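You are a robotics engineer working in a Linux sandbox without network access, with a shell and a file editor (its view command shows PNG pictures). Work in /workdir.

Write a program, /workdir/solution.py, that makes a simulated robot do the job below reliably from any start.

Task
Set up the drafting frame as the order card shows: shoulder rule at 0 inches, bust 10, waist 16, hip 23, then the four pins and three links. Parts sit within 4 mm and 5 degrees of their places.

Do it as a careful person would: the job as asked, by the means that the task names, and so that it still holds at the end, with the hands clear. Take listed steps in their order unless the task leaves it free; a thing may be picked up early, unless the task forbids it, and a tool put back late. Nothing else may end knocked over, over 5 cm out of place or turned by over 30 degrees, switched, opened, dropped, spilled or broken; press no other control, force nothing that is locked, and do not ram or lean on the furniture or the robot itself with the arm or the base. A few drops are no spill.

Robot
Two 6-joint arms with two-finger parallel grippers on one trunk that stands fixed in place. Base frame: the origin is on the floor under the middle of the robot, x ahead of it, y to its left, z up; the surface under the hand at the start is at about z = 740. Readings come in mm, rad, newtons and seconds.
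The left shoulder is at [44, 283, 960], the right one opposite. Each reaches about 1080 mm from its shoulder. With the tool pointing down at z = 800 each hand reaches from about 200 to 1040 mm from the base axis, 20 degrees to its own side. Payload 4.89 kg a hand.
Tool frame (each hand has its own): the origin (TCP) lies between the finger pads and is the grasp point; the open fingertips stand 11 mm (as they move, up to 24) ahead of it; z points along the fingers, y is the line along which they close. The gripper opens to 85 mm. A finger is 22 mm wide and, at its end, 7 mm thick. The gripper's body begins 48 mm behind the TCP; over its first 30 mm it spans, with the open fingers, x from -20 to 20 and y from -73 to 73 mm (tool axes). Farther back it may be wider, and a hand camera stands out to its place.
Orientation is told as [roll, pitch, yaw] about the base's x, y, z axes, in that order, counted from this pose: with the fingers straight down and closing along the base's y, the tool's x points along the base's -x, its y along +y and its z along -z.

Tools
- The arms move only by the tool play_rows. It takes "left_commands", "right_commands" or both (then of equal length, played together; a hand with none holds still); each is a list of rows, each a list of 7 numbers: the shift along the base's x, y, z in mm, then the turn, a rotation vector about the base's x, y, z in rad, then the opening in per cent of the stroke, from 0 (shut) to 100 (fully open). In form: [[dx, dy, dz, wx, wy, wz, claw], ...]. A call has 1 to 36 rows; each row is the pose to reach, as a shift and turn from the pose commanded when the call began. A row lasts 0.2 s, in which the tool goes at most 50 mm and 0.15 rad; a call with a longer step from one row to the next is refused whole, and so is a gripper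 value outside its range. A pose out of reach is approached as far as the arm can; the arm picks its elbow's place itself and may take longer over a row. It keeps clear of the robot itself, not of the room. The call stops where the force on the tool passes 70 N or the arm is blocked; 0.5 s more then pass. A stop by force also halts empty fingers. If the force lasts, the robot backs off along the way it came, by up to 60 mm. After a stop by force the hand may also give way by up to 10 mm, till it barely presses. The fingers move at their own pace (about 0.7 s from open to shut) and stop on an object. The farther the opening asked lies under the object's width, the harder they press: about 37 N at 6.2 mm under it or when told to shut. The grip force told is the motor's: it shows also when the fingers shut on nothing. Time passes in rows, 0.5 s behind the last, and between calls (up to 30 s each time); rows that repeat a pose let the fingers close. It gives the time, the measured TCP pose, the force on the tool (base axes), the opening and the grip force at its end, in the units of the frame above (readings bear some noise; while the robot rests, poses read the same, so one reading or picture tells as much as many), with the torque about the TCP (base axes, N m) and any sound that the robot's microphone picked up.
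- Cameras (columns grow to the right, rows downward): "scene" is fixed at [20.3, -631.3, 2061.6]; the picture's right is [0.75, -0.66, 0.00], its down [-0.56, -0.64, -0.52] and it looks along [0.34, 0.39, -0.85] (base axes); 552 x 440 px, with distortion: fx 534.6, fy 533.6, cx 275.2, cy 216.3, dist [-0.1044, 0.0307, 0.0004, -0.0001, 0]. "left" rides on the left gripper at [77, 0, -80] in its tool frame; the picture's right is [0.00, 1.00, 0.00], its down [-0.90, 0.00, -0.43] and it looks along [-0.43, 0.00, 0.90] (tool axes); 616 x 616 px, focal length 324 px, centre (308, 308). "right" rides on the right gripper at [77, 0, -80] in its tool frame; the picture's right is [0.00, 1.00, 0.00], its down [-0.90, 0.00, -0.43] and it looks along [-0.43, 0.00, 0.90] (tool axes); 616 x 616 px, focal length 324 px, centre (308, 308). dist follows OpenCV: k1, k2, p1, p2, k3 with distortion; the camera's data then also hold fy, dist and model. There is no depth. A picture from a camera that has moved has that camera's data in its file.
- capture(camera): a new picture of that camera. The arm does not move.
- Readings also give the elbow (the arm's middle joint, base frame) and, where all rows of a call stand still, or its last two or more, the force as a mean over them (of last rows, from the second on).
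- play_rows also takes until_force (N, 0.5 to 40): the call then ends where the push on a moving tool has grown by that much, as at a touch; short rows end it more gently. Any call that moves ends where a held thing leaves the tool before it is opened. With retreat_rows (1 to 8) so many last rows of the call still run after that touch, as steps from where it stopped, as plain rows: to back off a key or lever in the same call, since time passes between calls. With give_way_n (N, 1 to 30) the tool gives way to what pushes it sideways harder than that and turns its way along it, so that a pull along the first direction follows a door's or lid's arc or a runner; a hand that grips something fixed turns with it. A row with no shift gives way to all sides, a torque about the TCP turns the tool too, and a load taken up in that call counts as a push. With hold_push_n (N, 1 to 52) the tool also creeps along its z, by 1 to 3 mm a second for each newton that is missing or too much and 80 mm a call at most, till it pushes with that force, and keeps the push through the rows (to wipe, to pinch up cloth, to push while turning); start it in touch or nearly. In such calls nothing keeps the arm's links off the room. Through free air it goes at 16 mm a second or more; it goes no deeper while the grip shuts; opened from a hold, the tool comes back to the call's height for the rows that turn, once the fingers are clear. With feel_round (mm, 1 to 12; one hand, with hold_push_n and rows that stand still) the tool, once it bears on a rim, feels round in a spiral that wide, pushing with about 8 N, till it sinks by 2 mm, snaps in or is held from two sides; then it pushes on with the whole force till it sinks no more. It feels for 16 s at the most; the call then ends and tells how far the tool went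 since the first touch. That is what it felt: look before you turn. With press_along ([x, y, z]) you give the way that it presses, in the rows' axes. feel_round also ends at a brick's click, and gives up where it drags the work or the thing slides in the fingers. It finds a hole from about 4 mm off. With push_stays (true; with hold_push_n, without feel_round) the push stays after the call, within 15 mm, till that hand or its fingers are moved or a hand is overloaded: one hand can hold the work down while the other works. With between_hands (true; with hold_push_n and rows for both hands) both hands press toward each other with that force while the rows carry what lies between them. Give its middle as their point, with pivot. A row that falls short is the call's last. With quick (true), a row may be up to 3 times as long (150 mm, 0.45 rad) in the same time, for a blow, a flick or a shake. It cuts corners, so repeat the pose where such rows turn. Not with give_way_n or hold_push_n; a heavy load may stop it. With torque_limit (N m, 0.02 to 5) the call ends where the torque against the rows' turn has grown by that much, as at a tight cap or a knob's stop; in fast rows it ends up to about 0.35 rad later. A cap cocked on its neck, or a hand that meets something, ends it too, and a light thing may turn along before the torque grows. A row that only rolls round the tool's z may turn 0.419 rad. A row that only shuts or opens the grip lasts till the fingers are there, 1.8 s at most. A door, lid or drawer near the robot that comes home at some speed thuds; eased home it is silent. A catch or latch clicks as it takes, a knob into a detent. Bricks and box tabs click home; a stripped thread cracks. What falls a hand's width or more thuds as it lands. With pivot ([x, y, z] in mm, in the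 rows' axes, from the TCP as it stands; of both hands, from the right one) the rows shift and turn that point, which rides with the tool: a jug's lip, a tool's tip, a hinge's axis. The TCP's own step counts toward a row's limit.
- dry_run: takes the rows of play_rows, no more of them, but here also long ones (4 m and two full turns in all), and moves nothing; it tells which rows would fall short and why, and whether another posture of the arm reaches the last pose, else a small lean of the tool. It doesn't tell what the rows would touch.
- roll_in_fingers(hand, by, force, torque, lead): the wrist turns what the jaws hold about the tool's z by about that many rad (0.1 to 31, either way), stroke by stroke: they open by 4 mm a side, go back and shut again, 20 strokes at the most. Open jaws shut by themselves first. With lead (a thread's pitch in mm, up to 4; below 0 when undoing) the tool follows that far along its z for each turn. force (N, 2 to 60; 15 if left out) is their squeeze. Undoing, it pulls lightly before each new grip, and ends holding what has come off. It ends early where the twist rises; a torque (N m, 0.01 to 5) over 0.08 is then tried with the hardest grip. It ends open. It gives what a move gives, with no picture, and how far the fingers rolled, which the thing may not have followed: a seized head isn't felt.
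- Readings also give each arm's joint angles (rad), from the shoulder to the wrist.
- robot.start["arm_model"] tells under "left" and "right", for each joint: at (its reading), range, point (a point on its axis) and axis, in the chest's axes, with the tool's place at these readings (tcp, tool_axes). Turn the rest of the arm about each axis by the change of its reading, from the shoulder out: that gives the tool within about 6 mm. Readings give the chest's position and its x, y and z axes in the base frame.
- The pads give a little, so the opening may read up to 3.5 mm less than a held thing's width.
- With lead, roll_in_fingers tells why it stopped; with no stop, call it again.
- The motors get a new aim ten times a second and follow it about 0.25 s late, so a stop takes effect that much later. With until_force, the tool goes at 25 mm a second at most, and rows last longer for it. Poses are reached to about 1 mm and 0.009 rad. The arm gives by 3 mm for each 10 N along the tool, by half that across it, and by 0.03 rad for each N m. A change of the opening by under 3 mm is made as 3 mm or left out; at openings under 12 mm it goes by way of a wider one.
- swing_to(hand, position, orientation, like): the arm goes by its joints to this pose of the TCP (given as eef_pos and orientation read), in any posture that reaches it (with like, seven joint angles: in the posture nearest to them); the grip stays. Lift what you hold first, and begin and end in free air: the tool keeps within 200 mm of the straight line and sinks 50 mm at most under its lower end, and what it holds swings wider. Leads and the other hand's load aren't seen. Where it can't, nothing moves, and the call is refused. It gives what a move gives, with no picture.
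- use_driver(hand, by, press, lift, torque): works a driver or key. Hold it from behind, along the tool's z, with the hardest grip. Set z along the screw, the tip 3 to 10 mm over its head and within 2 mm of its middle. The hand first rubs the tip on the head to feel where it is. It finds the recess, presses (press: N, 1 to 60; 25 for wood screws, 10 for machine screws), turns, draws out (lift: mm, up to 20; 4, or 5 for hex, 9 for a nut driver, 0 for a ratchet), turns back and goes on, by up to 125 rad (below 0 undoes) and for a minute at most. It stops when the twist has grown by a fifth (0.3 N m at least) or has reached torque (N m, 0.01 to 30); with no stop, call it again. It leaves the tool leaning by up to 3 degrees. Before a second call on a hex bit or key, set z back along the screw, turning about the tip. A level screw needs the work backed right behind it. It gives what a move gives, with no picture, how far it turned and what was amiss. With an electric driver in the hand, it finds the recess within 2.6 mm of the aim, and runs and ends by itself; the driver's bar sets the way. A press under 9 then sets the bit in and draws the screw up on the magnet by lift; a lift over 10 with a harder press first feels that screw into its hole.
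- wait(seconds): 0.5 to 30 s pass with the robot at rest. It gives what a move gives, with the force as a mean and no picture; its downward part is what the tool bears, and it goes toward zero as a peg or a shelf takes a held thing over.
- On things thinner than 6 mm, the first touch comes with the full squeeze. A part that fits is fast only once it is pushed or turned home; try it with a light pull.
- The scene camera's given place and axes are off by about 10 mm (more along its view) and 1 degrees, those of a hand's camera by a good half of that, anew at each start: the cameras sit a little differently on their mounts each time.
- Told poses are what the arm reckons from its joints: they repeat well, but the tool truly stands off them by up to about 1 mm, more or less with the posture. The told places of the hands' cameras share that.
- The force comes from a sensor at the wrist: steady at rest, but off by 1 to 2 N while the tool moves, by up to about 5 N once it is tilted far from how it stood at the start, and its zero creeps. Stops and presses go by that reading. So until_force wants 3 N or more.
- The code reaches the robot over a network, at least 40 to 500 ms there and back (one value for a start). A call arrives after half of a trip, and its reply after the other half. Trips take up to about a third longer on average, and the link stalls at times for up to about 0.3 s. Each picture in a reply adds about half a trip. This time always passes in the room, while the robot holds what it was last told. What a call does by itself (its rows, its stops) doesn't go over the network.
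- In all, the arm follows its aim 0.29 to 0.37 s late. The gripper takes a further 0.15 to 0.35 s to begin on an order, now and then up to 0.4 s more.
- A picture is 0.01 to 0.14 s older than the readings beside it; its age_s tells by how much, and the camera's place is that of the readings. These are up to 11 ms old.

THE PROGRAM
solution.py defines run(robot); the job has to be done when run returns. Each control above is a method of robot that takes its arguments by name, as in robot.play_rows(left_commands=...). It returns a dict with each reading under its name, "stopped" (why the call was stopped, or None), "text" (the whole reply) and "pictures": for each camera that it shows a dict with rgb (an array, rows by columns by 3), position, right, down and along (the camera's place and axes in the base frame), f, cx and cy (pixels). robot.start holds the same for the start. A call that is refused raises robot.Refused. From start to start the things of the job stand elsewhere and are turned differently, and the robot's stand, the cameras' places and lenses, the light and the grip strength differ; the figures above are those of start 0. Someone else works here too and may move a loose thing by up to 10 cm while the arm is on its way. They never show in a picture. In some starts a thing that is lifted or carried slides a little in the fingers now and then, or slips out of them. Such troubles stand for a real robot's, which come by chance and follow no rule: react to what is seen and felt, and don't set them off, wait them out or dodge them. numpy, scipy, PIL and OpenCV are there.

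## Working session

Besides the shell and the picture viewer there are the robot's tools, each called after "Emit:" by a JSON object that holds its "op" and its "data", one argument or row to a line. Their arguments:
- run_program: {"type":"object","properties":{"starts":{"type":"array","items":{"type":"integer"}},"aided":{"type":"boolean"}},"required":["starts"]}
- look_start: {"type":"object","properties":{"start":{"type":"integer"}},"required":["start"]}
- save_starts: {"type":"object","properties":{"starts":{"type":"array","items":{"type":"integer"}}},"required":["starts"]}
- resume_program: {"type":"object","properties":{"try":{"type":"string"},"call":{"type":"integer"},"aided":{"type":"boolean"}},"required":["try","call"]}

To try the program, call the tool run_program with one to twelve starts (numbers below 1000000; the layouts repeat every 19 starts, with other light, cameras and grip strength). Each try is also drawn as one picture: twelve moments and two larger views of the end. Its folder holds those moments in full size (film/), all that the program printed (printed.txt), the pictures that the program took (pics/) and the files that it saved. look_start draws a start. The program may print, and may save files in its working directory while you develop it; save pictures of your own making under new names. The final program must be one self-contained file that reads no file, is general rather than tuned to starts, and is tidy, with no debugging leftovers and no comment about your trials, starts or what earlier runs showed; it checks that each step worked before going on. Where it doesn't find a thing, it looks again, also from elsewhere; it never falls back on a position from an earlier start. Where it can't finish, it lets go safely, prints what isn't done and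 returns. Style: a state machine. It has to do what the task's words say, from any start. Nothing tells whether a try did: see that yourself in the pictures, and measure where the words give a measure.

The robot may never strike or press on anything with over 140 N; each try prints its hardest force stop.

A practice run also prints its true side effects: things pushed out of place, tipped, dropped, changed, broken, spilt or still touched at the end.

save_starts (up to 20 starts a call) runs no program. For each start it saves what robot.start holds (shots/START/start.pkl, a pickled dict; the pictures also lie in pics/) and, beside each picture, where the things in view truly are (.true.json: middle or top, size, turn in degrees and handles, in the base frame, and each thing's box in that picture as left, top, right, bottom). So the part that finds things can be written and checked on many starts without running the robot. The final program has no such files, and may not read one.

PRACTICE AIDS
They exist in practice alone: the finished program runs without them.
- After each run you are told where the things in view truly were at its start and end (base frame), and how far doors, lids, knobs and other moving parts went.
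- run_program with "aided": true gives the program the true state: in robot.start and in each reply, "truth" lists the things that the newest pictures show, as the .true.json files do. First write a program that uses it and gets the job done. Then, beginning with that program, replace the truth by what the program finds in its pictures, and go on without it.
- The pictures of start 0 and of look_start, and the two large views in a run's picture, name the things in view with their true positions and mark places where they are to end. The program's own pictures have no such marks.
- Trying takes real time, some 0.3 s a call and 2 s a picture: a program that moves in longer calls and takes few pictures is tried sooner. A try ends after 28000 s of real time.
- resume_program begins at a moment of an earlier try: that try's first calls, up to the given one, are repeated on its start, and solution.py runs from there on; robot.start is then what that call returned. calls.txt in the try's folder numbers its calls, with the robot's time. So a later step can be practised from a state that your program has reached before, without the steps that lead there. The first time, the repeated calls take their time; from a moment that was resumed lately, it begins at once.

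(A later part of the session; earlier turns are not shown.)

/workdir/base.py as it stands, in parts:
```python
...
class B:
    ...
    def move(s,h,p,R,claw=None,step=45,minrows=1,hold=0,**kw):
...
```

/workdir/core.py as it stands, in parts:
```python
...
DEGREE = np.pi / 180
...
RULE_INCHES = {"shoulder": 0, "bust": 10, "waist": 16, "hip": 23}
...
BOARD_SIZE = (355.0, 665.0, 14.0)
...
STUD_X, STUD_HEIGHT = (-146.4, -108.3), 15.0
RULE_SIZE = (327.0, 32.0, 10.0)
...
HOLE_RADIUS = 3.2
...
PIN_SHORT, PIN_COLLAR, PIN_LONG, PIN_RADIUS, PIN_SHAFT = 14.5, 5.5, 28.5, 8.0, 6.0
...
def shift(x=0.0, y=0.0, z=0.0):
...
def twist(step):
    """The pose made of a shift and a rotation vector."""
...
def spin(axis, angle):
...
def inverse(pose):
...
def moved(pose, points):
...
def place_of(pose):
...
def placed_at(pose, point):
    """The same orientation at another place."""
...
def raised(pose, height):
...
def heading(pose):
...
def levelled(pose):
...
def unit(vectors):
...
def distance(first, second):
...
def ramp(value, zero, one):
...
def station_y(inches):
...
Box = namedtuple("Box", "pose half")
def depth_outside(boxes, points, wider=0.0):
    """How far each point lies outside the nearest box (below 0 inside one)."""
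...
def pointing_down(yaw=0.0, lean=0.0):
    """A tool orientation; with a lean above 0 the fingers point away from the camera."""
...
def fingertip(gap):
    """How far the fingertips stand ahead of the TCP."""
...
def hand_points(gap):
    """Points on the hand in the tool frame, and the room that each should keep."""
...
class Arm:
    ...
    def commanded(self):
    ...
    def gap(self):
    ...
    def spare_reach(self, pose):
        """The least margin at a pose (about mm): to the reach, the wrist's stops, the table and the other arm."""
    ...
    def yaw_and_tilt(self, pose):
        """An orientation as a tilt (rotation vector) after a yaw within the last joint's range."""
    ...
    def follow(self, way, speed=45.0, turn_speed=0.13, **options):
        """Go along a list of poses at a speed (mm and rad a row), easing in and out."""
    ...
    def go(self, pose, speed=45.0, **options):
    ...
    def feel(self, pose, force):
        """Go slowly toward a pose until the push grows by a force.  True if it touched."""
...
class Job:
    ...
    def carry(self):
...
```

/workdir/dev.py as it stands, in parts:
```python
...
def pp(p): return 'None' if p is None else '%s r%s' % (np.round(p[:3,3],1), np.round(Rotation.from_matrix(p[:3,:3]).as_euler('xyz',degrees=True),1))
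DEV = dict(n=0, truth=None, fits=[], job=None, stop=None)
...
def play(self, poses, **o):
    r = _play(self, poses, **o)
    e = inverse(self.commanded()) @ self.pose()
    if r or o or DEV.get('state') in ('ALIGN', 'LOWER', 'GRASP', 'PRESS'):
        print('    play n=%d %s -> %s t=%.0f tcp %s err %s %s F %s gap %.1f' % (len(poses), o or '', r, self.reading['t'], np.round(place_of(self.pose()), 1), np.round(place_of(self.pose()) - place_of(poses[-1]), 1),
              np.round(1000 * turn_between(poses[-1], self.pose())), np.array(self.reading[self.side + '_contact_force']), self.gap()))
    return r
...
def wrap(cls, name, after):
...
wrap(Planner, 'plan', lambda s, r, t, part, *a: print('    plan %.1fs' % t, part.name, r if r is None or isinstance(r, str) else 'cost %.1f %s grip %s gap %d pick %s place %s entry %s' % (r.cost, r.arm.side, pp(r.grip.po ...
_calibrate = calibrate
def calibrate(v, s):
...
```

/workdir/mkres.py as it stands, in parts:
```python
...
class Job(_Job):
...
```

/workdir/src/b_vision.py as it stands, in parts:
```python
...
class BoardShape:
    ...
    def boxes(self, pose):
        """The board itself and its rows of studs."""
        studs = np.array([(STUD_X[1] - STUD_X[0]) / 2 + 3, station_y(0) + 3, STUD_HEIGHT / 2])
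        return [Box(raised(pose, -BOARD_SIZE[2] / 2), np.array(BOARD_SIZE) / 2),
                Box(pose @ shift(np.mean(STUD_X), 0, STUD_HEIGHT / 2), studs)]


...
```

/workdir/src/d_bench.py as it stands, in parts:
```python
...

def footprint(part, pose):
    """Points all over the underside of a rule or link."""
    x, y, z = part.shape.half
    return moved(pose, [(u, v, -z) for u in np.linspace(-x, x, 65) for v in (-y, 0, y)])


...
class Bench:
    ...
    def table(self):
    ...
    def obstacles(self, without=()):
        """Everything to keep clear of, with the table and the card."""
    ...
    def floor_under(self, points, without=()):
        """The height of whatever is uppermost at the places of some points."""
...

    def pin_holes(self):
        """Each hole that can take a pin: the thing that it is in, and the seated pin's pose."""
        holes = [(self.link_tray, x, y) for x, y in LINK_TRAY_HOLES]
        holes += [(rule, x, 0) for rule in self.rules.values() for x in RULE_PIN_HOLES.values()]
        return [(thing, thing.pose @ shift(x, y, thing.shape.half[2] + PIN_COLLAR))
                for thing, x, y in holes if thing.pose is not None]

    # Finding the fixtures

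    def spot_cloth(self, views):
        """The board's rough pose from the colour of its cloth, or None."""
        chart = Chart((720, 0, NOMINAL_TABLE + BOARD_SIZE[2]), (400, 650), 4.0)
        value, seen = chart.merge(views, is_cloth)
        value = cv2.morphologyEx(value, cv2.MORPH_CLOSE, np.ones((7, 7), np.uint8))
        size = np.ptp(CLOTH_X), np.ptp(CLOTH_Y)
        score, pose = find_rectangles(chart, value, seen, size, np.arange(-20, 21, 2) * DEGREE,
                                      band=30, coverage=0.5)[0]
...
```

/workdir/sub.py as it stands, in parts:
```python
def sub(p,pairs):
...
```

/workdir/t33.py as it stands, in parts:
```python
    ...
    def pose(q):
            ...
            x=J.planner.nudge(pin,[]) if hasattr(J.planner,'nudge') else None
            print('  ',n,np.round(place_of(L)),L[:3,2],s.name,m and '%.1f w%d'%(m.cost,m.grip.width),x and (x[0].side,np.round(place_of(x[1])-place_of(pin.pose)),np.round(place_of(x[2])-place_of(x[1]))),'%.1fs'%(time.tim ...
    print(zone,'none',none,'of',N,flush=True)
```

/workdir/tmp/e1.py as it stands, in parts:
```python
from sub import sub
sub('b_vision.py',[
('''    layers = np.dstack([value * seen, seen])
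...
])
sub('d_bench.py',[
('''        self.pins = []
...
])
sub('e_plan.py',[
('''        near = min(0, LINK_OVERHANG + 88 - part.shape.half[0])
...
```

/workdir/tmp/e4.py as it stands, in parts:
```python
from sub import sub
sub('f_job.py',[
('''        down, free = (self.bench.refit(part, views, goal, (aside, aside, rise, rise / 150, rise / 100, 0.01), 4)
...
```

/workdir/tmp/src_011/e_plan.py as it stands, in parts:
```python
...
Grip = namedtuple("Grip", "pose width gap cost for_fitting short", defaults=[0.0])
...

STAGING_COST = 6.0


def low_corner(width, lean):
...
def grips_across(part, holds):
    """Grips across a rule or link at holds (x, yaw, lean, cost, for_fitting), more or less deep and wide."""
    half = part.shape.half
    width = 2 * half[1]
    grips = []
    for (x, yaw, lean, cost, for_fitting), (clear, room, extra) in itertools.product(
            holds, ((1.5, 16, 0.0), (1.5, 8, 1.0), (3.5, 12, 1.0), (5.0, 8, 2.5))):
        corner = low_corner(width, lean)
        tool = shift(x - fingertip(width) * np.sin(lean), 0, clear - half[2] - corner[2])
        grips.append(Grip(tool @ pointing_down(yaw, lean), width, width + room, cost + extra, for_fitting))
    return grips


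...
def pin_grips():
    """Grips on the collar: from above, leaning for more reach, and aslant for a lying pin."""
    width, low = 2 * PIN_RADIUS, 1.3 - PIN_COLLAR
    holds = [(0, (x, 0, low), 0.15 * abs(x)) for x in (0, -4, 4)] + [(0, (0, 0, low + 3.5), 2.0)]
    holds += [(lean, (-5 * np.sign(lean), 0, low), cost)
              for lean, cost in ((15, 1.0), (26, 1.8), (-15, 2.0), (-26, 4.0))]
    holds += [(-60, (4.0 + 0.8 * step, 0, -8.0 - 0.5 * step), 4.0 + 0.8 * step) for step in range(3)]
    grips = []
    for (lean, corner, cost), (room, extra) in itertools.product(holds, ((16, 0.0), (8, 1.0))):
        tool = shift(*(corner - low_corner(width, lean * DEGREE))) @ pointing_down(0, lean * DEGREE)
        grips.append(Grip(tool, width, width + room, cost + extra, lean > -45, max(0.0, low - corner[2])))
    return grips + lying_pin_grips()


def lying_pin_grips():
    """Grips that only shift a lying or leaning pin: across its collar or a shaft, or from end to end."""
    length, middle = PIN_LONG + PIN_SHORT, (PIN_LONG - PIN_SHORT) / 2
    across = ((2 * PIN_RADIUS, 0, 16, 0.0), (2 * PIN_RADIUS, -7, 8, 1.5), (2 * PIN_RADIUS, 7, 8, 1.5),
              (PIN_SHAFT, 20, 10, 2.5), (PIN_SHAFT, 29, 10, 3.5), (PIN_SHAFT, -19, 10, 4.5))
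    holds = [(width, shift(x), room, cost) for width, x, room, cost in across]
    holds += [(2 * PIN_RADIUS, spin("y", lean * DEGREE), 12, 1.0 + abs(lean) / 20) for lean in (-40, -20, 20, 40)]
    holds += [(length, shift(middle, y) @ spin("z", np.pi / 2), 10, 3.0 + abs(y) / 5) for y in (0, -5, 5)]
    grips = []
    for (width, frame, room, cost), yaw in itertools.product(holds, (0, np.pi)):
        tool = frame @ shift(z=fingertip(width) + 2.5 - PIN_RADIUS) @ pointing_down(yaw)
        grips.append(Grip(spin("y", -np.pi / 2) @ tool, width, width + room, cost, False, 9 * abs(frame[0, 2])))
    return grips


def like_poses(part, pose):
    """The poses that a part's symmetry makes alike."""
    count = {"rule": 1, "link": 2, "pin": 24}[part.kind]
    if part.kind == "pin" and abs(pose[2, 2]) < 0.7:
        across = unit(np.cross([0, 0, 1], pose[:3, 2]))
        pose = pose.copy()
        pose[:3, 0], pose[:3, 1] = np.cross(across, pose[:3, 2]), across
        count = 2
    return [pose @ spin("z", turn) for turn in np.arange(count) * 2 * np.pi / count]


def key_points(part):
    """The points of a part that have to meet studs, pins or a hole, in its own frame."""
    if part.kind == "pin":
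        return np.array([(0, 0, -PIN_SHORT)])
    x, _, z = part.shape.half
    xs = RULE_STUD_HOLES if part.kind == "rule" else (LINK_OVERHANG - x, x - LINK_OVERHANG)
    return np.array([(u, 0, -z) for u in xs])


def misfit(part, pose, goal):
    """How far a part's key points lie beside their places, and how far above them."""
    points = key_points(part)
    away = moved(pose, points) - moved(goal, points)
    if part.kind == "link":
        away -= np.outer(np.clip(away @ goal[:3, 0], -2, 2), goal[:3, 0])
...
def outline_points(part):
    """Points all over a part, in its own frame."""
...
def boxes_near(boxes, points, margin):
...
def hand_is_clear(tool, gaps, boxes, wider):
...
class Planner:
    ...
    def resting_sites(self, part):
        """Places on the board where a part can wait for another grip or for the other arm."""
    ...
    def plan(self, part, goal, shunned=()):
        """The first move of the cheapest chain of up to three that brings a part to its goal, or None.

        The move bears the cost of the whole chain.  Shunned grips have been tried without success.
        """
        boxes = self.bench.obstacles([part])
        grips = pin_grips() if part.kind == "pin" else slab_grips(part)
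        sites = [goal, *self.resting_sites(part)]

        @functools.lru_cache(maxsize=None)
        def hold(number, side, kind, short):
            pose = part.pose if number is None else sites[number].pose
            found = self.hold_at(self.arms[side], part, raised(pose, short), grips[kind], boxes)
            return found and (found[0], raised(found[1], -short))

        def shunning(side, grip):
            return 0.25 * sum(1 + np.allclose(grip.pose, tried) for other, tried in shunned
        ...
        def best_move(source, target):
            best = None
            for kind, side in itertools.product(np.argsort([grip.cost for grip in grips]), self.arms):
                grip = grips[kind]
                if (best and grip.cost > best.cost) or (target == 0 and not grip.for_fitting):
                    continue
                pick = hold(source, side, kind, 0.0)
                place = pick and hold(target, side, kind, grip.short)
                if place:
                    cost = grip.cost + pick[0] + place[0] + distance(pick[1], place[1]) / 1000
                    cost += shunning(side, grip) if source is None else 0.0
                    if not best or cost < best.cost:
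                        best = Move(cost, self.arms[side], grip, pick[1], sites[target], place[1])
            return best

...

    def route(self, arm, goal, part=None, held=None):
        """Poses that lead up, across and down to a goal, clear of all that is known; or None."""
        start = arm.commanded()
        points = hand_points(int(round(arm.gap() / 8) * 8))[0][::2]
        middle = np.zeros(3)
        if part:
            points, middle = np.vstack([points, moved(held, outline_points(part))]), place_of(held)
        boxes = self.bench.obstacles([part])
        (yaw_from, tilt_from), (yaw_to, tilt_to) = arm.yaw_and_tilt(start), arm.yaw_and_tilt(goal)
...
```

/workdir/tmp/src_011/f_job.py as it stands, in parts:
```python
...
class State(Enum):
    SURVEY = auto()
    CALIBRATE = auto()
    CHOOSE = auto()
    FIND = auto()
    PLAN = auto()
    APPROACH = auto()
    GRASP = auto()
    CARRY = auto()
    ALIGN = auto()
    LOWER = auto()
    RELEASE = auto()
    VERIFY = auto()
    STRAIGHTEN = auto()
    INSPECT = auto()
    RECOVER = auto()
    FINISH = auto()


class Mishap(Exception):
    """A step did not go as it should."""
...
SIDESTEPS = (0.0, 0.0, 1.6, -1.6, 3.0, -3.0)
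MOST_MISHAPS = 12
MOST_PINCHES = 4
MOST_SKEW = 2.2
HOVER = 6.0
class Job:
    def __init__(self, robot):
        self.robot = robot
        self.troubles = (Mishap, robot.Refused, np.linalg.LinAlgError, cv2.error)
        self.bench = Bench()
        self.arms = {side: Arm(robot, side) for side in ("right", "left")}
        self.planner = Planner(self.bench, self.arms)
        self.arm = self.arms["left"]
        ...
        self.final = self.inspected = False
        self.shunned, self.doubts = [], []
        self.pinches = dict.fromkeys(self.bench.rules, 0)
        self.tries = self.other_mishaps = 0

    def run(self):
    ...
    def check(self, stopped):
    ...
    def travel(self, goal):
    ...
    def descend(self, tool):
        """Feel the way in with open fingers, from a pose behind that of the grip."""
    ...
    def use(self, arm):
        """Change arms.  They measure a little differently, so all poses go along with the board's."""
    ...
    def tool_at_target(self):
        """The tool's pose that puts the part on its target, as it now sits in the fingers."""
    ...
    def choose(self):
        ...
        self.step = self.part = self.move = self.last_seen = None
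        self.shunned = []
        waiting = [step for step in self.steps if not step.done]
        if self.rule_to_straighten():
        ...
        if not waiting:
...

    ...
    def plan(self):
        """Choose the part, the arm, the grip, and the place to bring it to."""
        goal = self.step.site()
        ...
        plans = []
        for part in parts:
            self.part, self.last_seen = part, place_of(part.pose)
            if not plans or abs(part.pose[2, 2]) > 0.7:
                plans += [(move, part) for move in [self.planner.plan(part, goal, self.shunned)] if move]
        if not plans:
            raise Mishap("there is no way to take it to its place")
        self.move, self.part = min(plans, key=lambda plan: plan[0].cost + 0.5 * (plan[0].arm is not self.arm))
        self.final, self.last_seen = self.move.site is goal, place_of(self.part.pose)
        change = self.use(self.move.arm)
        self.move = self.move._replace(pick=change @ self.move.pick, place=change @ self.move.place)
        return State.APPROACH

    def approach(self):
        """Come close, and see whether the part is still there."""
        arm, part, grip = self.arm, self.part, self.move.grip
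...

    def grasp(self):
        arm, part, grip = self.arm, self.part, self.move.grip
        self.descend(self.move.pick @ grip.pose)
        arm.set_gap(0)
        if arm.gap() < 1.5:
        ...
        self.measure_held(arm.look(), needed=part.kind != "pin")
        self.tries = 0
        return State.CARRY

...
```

```bash
cd /workdir && python3 - <<'E'
from sub import sub
s=open('src/e_plan.py').read()
a=s.index('def lying_pin_grips('); b=s.index('def like_poses(')
s=s[:a]+'''def lying_pin_grips():
    """Grips that only shift a lying or leaning pin: across its collar or a shaft, or from end to end.

    Where there is little room, the fingers open less and dip less far below the pin's axis.
    """
    length, middle = PIN_LONG + PIN_SHORT, (PIN_LONG - PIN_SHORT) / 2
    holds = [(2 * PIN_RADIUS, shift(x), abs(x) / 5) for x in (0, -7, 7)]
    holds += [(2 * PIN_RADIUS, spin("y", lean * DEGREE), 1.0 + abs(lean) / 20) for lean in (-40, -20, 20, 40)]
    holds += [(PIN_SHAFT, shift(x) @ spin("y", np.sign(x) * lean * DEGREE), cost + lean / 20)
              for x, cost in ((20, 2.5), (29, 3.5), (-19, 4.5)) for lean in (0, 20, 40)]
    holds += [(length, shift(middle, y) @ spin("z", np.pi / 2), 3.0 + abs(y) / 5) for y in (0, -5, 5)]
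    manners = ((5.5, 14, 0.0), (5.5, 7, 1.0), (2.0, 10, 1.5), (-0.5, 10, 3.0), (-3.0, 10, 6.0))
    grips = []
    for (width, frame, cost), (dip, room, extra), yaw in itertools.product(holds, manners, (0, np.pi)):
        if dip > 0 or width == 2 * PIN_RADIUS:
            tool = spin("y", -np.pi / 2) @ frame @ shift(z=fingertip(width) - dip) @ pointing_down(yaw)
            grips.append(Grip(tool, width, width + room, cost + extra, False, 9 * abs(frame[0, 2])))
    return grips


def shoves(part, ahead):
    """Ways to shift a part with shut fingers: a pivot, a step from it, and fingertip poses with their costs.

    A pin is pushed from behind.  A rule or link is pressed from above, and dragged or swung about one end.
    """
    if part.kind == "pin":
        for angle in ahead + np.arange(16) * np.pi / 8:
            frame = shift(*place_of(part.pose)) @ spin("z", angle)
            x, y, z = moved(inverse(frame) @ part.pose, outline_points(part)).T
            tips = [(frame @ shift(x[(np.abs(y - aside) < 14) & (z > height)].min() - 15, aside, height),
                     cost + abs(aside) / 8)
                    for height, cost in ((-4.5, 0.0), (0.0, 0.5), (3.8, 1.5)) for aside in (0, -3, 3, -7, 7)]
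            yield from ((frame, (length, 0, 0, 0, 0, 0), tips) for length in (30, 55, 90, 130, 170, 210))
    else:
        frame, (end, _, top) = levelled(part.pose), part.shape.half
        for way in (-1, 1):
            tips = [(placed_at(frame, moved(part.pose, (way * x, 0, top))), cost)
                    for x, cost in ((end - 35, 0.0), (end - 70, 1.0))]
            yield from ((frame @ shift(-way * end), (0, 0, 0, 0, 0, turn), tips) for turn in (-0.4, -0.2, 0.2, 0.4))
            yield from ((frame, (length, 0, 0, 0, 0, 0), tips) for length in (-110, -60, 60, 110))


'''+s[b:]
a=s.index('    def route(self')
s=s[:a]+'''    def crowding(self, part, motions):
        """How hemmed in a part would lie after some motions; without bounds if it had to climb on the way."""
        bench = self.bench
        if part.kind == "pin":
            start, wide = shift(*place_of(part.pose)), 28
            bottom = place_of(part.pose)[None] - (0, 0, PIN_RADIUS)
        else:
            start, wide = levelled(part.pose), part.shape.half[1] + 16
            bottom = footprint(part, part.pose, narrower=2.5)
        points = np.array([moved(motion, bottom) for motion in motions])
        rise = (bench.floor_under(points.reshape(-1, 3), [part]).reshape(len(motions), -1) - points[..., 2]).max(axis=1)
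        end = motions[-1] @ start
        x = moved(inverse(bench.board.pose), place_of(end))[0]
        if (rise - np.minimum.accumulate(rise)).max() > 2.5 or abs(x - 15) > BOARD_SIZE[0] / 2 + 25:
            return np.inf
        around = moved(end, [(u, v, 0) for u in np.linspace(-28, 28, 9) for v in np.linspace(-wide, wide, 9)])
        steps = bench.floor_under(around, [part]) - (bottom[:, 2].min() + rise[-1])
        return 14 * np.mean(steps > 2.5) + 4 * np.mean(steps < -2.5) + 3 * ramp(x, -100, -180)

    def nudge(self, part, tried):
        """The best way to shift a part into the open: the arm, its poses and the part's new place; or None.

        Ways are shunned that lead to places to which it was to go before.
        """
        boxes, options = self.bench.obstacles([part]), []
        for pivot, step, tips in shoves(part, heading(self.bench.board.pose)):
            length = abs(step[0]) + 2 * RULE_SIZE[0] * abs(step[5]) / 3
            motions = [pivot @ twist(share * np.array(step)) @ inverse(pivot)
                       for share in np.linspace(0, 1, int(length / 10) + 2)]
            end = place_of(motions[-1] @ part.pose)
            cost = self.crowding(part, motions) + length / 70 + 3 * sum(np.linalg.norm(end - old) < 25 for old in tried)
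            options += [(cost + extra, motions, tip, end) for tip, extra in tips if cost < np.inf]
        for _, motions, tip, end in sorted(options, key=lambda option: option[0]):
            for yaw in np.array([0, 2, 1, 3][:4 if part.kind == "pin" else 2]) * np.pi / 2:
                way = [motion @ tip @ shift(z=fingertip(0)) @ pointing_down(yaw) for motion in motions]
                spare, arm = max(((min(map(arm.spare_reach, (raised(way[0], 45), way[0], raised(way[-1], 45)))), arm)
                                  for arm in self.arms.values()), key=lambda option: option[0])
                if spare > 6 and all(hand_is_clear(tool, [0], boxes, 0.3) for tool in way):
                    return arm, way, end
        return None

    def veers(self, part, poses, turn):
        """Choices of extra yaw for the start and the end of a carry.

        A long part travels askew to the board: should it fall, it cannot wedge beside a rule or in a gap.
        """
        if part is None or part.kind == "pin":
            return [(0.0, 0.0)]
        in_line = np.array([abs(np.sin(heading(pose) - heading(self.bench.board.pose))) < 0.3 for pose in poses])
        veer = in_line * np.copysign(VEER, turn) * (1, -1 if abs(turn) > 2 * VEER else 1)
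        return [veer, -veer, 0 * veer][:3 if in_line.any() else 1]

    def route(self, arm, goal, part=None, held=None):
        """Poses that lead up, across and down to a goal, clear of all that is known; or None."""
        start = arm.commanded()
        points = hand_points(int(round(arm.gap() / 8) * 8))[0][::2]
        if part:
            points = np.vstack([points, moved(held, outline_points(part))])
        else:
            held = np.eye(4)
        boxes = self.bench.obstacles([part])
        (yaw_from, tilt_from), (yaw_to, tilt_to) = arm.yaw_and_tilt(start), arm.yaw_and_tilt(goal)
        first, last = place_of(start @ held), place_of(goal @ held)
        count = int(max(np.linalg.norm(last - first) / 15, abs(yaw_to - yaw_from) / 0.1,
                        np.linalg.norm(tilt_to - tilt_from) / 0.1)) + 2
        inward = unit((arm.base - (first + last) / 2) * (1, 1, 0))
        clear = 9.0 if part else 25.0
        veers = self.veers(part if count > 5 else None, (start @ held, goal @ held), yaw_to - yaw_from)
        for veer, bulge, height in itertools.product(veers, (0, 50, 110, 180), (42, 55, 70, 90, 120)):
            stages = [(0.0, veer[0] * k / 3) for k in range(3) if veer[0]]
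            stages += [(share, np.interp(share, (0, 1), veer)) for share in np.linspace(0, 1, count)]
            stages += [(1.0, veer[1] * k / 3) for k in (2, 1, 0) if veer[1]]
            way = []
            for number, (share, extra) in enumerate(stages):
                tool = (twist([0, 0, 0, *(tilt_from + share * (tilt_to - tilt_from))])
                        @ pointing_down(yaw_from + share * (yaw_to - yaw_from) + extra))
                place = first + share * (last - first) + bulge * np.sin(np.pi * share) * inward
                tool = placed_at(tool, place - place_of(tool @ held))
                lift = max(0.0, self.bench.table() + height + (0 if part else 30) - moved(tool, points)[:, 2].min())
                tool = raised(tool, lift)
                swept, from_end = moved(tool, points), min(number, len(stages) - 1 - number)
                room = depth_outside(boxes_near(boxes, swept, clear), swept).min()
                if room < clear * min(1.0, 0.1 + from_end / 3) or (from_end and arm.spare_reach(tool) < 0):
                    break
                way.append(tool)
            else:
                return way + [goal]
        return None
'''
open('src/e_plan.py','w').write(s)
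sub('e_plan.py',[('STAGING_COST = 6.0\n','STAGING_COST = 6.0\nVEER = 18 * DEGREE\n'),
('    return grips + lying_pin_grips()\n','    return grips\n'),
('''        sites = [goal, *self.resting_sites(part)]
''','''        usual = len(grips)
        if part.kind == "pin" and part.pose[2, 2] < 0.9:
            grips += lying_pin_grips()
        sites = [goal, *self.resting_sites(part)]
'''),
('''            for kind, side in itertools.product(np.argsort([grip.cost for grip in grips]), self.arms):
''','''            kinds = np.argsort([grip.cost for grip in (grips if source is None else grips[:usual])])
            for kind, side in itertools.product(kinds, self.arms):
''')])
sub('d_bench.py',[('''def footprint(part, pose):
    """Points all over the underside of a rule or link."""
    x, y, z = part.shape.half
''','''def footprint(part, pose, narrower=0.0):
    """Points all over the underside of a rule or link."""
    x, y, z = part.shape.half - (narrower, narrower, 0)
''')])
sub('b_vision.py',[('''        studs = np.array([(STUD_X[1] - STUD_X[0]) / 2 + 3, station_y(0) + 3, STUD_HEIGHT / 2])
        return [Box(raised(pose, -BOARD_SIZE[2] / 2), np.array(BOARD_SIZE) / 2),
                Box(pose @ shift(np.mean(STUD_X), 0, STUD_HEIGHT / 2), studs)]
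''','''        row = np.array([HOLE_RADIUS, station_y(0) + HOLE_RADIUS, STUD_HEIGHT / 2])
        return ([Box(raised(pose, -BOARD_SIZE[2] / 2), np.array(BOARD_SIZE) / 2)]
                + [Box(pose @ shift(x, 0, STUD_HEIGHT / 2), row) for x in STUD_X])
''')])
E
python3 build.py; sed -i 's/np.round(place_of(x\[1\])-place_of(pin.pose)),np.round(place_of(x\[2\])-place_of(x\[1\]))/np.round(place_of(x[1][0])-place_of(pin.pose)-(0,0,23.7)),np.round(x[2]-place_of(pin.pose))/' t33.py; (python3 t33.py 0 slot studs > tmp/a.txt &  python3 t33.py 0 rules tray > tmp/b.txt; wait); cat tmp/a.txt tmp/b.txt | sed 's/array//g; s/\. / /g; s/  */ /g'
```

```text
 17 [ 6 -345 -6.] [-0.99 -0.13 0 ] shoulder pin None ('right', ([-21., 3., 4.]), ([210., 0., 0.])) 0.5s
 15 [ 25 -356 -6.] [-1 0.08 0 ] shoulder pin None ('right', ([-44., 8., -4.]), ([170., -3., 0.])) 0.4s
 10 [-105 -349 -4.] [-0.72 -0.54 0.44] bust pin None ('right', ([28., 3., -4.]), ([-55., 0., 0.])) 0.6s
 17 [ -20 -352 -6.] [ 0.84 0.54 -0 ] waist pin None ('right', ([41., 7., -4.]), ([-90., 0., 0.])) 0.6s
 10 [ 50 -345 -6.] [-0.69 -0.72 0 ] hip pin None ('right', ([-32., -3., -4.]), ([130., 0., 0.])) 0.4s
 15 [ 52 -347 -6.] [ 0.91 0.42 -0 ] hip pin None ('right', ([-29., 1., -4.]), ([130., -2., 0.])) 0.4s
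 5 [ 16 -348 -6.] [-0.99 0.15 0 ] waist pin None ('right', ([-22., 3., 4.]), ([170., 0., 0.])) 0.4s
 17 [-123 -342 -6.] [ 0.99 0.13 -0.01] waist pin None ('right', ([44., -3., -4.]), ([-55., 0., 0.])) 0.4s
 10 [ 106 -346 -6.] [-0.53 -0.85 0 ] waist pin None ('right', ([-25., 0., -4.]), ([90., 0., 0.])) 0.4s
 8 [ -90 -343 -4.] [ 0.53 -0.63 0.57] shoulder pin None ('right', ([-24., -1., 4.]), ([210., 11., 0.])) 0.7s
 2 [ -44 -349 -6.] [-0.94 -0.34 0 ] hip pin None ('right', ([-43., 1., -4.]), ([210., 11., 0.])) 0.6s
 13 [ -41 -358 -6.] [0.77 0.64 0 ] shoulder pin None ('right', ([39., 6., -4.]), ([-30., 1., 0.])) 0.5s
 3 [ 97 -349 -6.] [0.84 0.54 0.01] bust pin None ('right', ([-29., 2., -4.]), ([90., 2., 0.])) 0.4s
 14 [ -29 -342 -6.] [-0.84 -0.54 -0.01] shoulder pin None ('right', ([-41., -3., -4.]), ([210., 0., 0.])) 0.5s
slot none 14 of 25
 6 [-130 -78 9.] [ 0.2 -0.97 0.17] waist pin None ('right', ([ 1., -43., 4.]), ([-1., 30., 0.])) 1.1s
 17 [-131 -267 9.] [ 0.82 0.53 -0.23] waist pin None ('right', ([ 0., -25., 4.]), ([ 0., 30., 0.])) 0.6s
 5 [-124 -153 8.] [-0.99 0.15 0 ] waist pin None ('right', ([ 0., 24., 4.]), ([ 0., -30., 0.])) 0.7s
 17 [-126 -19 8.] [-0.98 -0.2 -0 ] hip pin None ('right', ([ 0., 24., -4.]), ([ 0., -30., 0.])) 0.6s
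 10 [-104 -75 8.] [-0.79 -0.61 -0 ] waist pin None None 2.4s
 2 [-134 -167 8.] [-0.84 -0.54 0 ] hip pin None ('right', ([ 2., 26., 0.]), ([ 2., -30., 0.])) 0.7s
 14 [-122 -40 8.] [-0.91 0.42 0 ] shoulder pin None ('right', ([ -3., -25., -4.]), ([ 0., 30., 0.])) 0.8s
 14 [-134 -70 8.] [-0.86 -0.51 0 ] shoulder pin None ('right', ([ 0., -25., 4.]), ([ 0., 30., 0.])) 0.7s
studs none 8 of 25
rules none 0 of 25
 13 [ -40 -516 10.] [0.83 0.56 0 ] shoulder pin None ('right', ([20., 8., 4.]), ([-51., -20., 0.])) 0.5s
tray none 1 of 25
```

```bash
cd /workdir && python3 - <<'E'
from sub import sub
sub('f_job.py',[('    APPROACH = auto()\n','    NUDGE = auto()\n    APPROACH = auto()\n'),
('MOST_MISHAPS = 12\n','MOST_MISHAPS = 18\nMOST_FUMBLES = 3\n'),
('        self.shunned, self.doubts = [], []\n','        self.shunned, self.nudged, self.doubts = [], [], []\n'),
('        self.tries = self.other_mishaps = 0\n','        self.tries = self.fumbles = self.other_mishaps = 0\n'),
('        self.shunned = []\n','        self.shunned, self.nudged, self.fumbles = [], [], 0\n'),
('''        """Choose the part, the arm, the grip, and the place to bring it to."""''','''        """Choose the part, the arm, the grip, and the place to bring it to; or else nudge the part."""'''),
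('''        for part in parts:
            self.part, self.last_seen = part, place_of(part.pose)
            if not plans or abs(part.pose[2, 2]) > 0.7:
                plans += [(move, part) for move in [self.planner.plan(part, goal, self.shunned)] if move]
        if not plans:
            raise Mishap("there is no way to take it to its place")
        self.move, self.part = min(plans, key=lambda plan: plan[0].cost + 0.5 * (plan[0].arm is not self.arm))
        self.final, self.last_seen = self.move.site is goal, place_of(self.part.pose)
''','''        for part in parts:
            if not plans or abs(part.pose[2, 2]) > 0.7:
                plans += [(move, part) for move in [self.planner.plan(part, goal, self.shunned)] if move]
        self.move, self.part = min(plans, key=lambda plan: plan[0].cost + 0.5 * (plan[0].arm is not self.arm),
                                   default=(None, parts[-1 - self.step.mishaps % len(parts)]))
        self.last_seen = place_of(self.part.pose)
        if (self.move is None or self.fumbles >= MOST_FUMBLES) and self.bench.lies_free(self.part):
            return State.NUDGE
        if self.move is None:
            raise Mishap("there is no way to take it to its place")
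        self.final = self.move.site is goal
'''),
('''    def approach(self):
''','''    def nudge(self):
        """Push or drag a part into the open with shut fingers, then look for it anew."""
        self.move, self.fumbles = None, 0
        nudge = self.planner.nudge(self.part, self.nudged)
        if nudge is None:
            raise Mishap("the fingers cannot get at it")
        arm, way, self.last_seen = nudge
        self.nudged.append(self.last_seen)
        change = self.use(arm)
        way = [change @ tool for tool in way]
        arm.opening = 0.0
        self.travel(raised(way[0], 45))
        self.check(arm.go(raised(way[0], 16)))
        dragged = self.part.kind != "pin"
        if arm.feel(raised(way[0], -4 * dragged), 4):
            rise = arm.commanded()[2, 3] - way[0][2, 3] + (-2.5 if dragged else 1.0)
            way = [raised(tool, rise) for tool in way]
        arm.follow(way, 5.0, 0.03, until_force=15)
        arm.go(raised(arm.commanded(), 45), speed=15)
        self.part.pose = self.part = None
        self.step.mishaps += 1
        return State.FIND

    def approach(self):
'''),
('''        self.descend(self.move.pick @ grip.pose)
''','''        self.fumbles += 1
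        self.descend(self.move.pick @ grip.pose)
'''),
('''        self.tries = 0
        return State.CARRY''','''        self.tries = self.fumbles = 0
        return State.CARRY'''),
])
sub('d_bench.py',[('''    # Finding the fixtures
''','''    def lies_free(self, part):
        """Whether a part could slide: it is not in a hole or on the studs."""
        if part.kind == "pin":
            return all(distance(part.pose, pose) > 5 for _, pose in self.pin_holes())
        within = inverse(self.board.pose) @ part.pose
        return abs(within[1, 3]) > station_y(0) + 20 or within[2, 3] > 8 or footprint(part, within)[:, 0].min() > STUD_X[1]

    # Finding the fixtures
''')])
E
cat > stress.py <<'E'

# ======================= STRESS: drop parts on purpose to practise the recovery
SP = dict(rule=0.0, pin=0.0, link=0.0)
_carry = Job.carry
def carry(self):
    rng = DEV.setdefault('rng', np.random.default_rng(int(abs(self.bench.board.pose[0, 3]) * 1000) + SEED))
    n = DEV.setdefault('drops', {})
    if n.get(self.step.name, 0) >= MAXD or rng.random() > SP[self.part.kind] or distance(self.move.pick, self.move.place) < 60:
        return _carry(self)
    n[self.step.name] = n.get(self.step.name, 0) + 1
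    self.target = self.move.place
    goal = raised(self.tool_at_target(), self.move.site.entry + HOVER + 4)
    way = self.planner.route(self.arm, goal, self.part, self.held)
    if way is None: raise Mishap('no free way')
    ys = np.array([moved(inverse(self.bench.board.pose), place_of(t @ self.held))[1] for t in way])
    w = np.ones(len(way))
    for y in [station_y(i) for i in RULE_INCHES.values()] + [-345, 345]: w += BIAS * (np.abs(ys - y) < 28)
    w[-1] = 0
    k = rng.choice(len(way), p=w / w.sum())
    print('drop: %s at y %.0f' % (self.step.name, ys[k]))
    self.check(self.arm.follow(way[:k + 1], 28.0, 0.1))
    self.arm.opening = self.move.grip.width + 14
    self.arm.play([way[k], way[k], way[min(k + 1, len(way) - 1)], way[min(k + 1, len(way) - 1)]])
    self.last_seen, self.held, self.move = place_of(way[k] @ self.held), None, None
    self.step.mishaps -= 1
    raise Mishap('DROPPED')
Job.carry = carry
E
python3 - <<'E'
s=open('/workdir/dev.py').read()
s=s.replace("_calibrate = calibrate","wrap(Planner, 'nudge', lambda s, r, t, part, *a: print('nudge: %s' % part.name, r if r is None or isinstance(r, str) else '%s tip %s by %s' % (r[0].side, np.round(place_of(r[1][0]) - place_of(part.pose) - (0, 0, 23.7)), np.round(place_of(r[1][-1]) - place_of(r[1][0]))), pp(part.pose), '%.1fs' % t))\n_calibrate = calibrate")
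s=s.replace("('ALIGN', 'LOWER', 'GRASP', 'PRESS')","('ALIGN', 'LOWER', 'GRASP', 'PRESS', 'NUDGE')")
open('/workdir/dev.py','w').write(s)
E
python3 mkres.py 011_start20 33
```

```text
runs/011_start20 call 84
```

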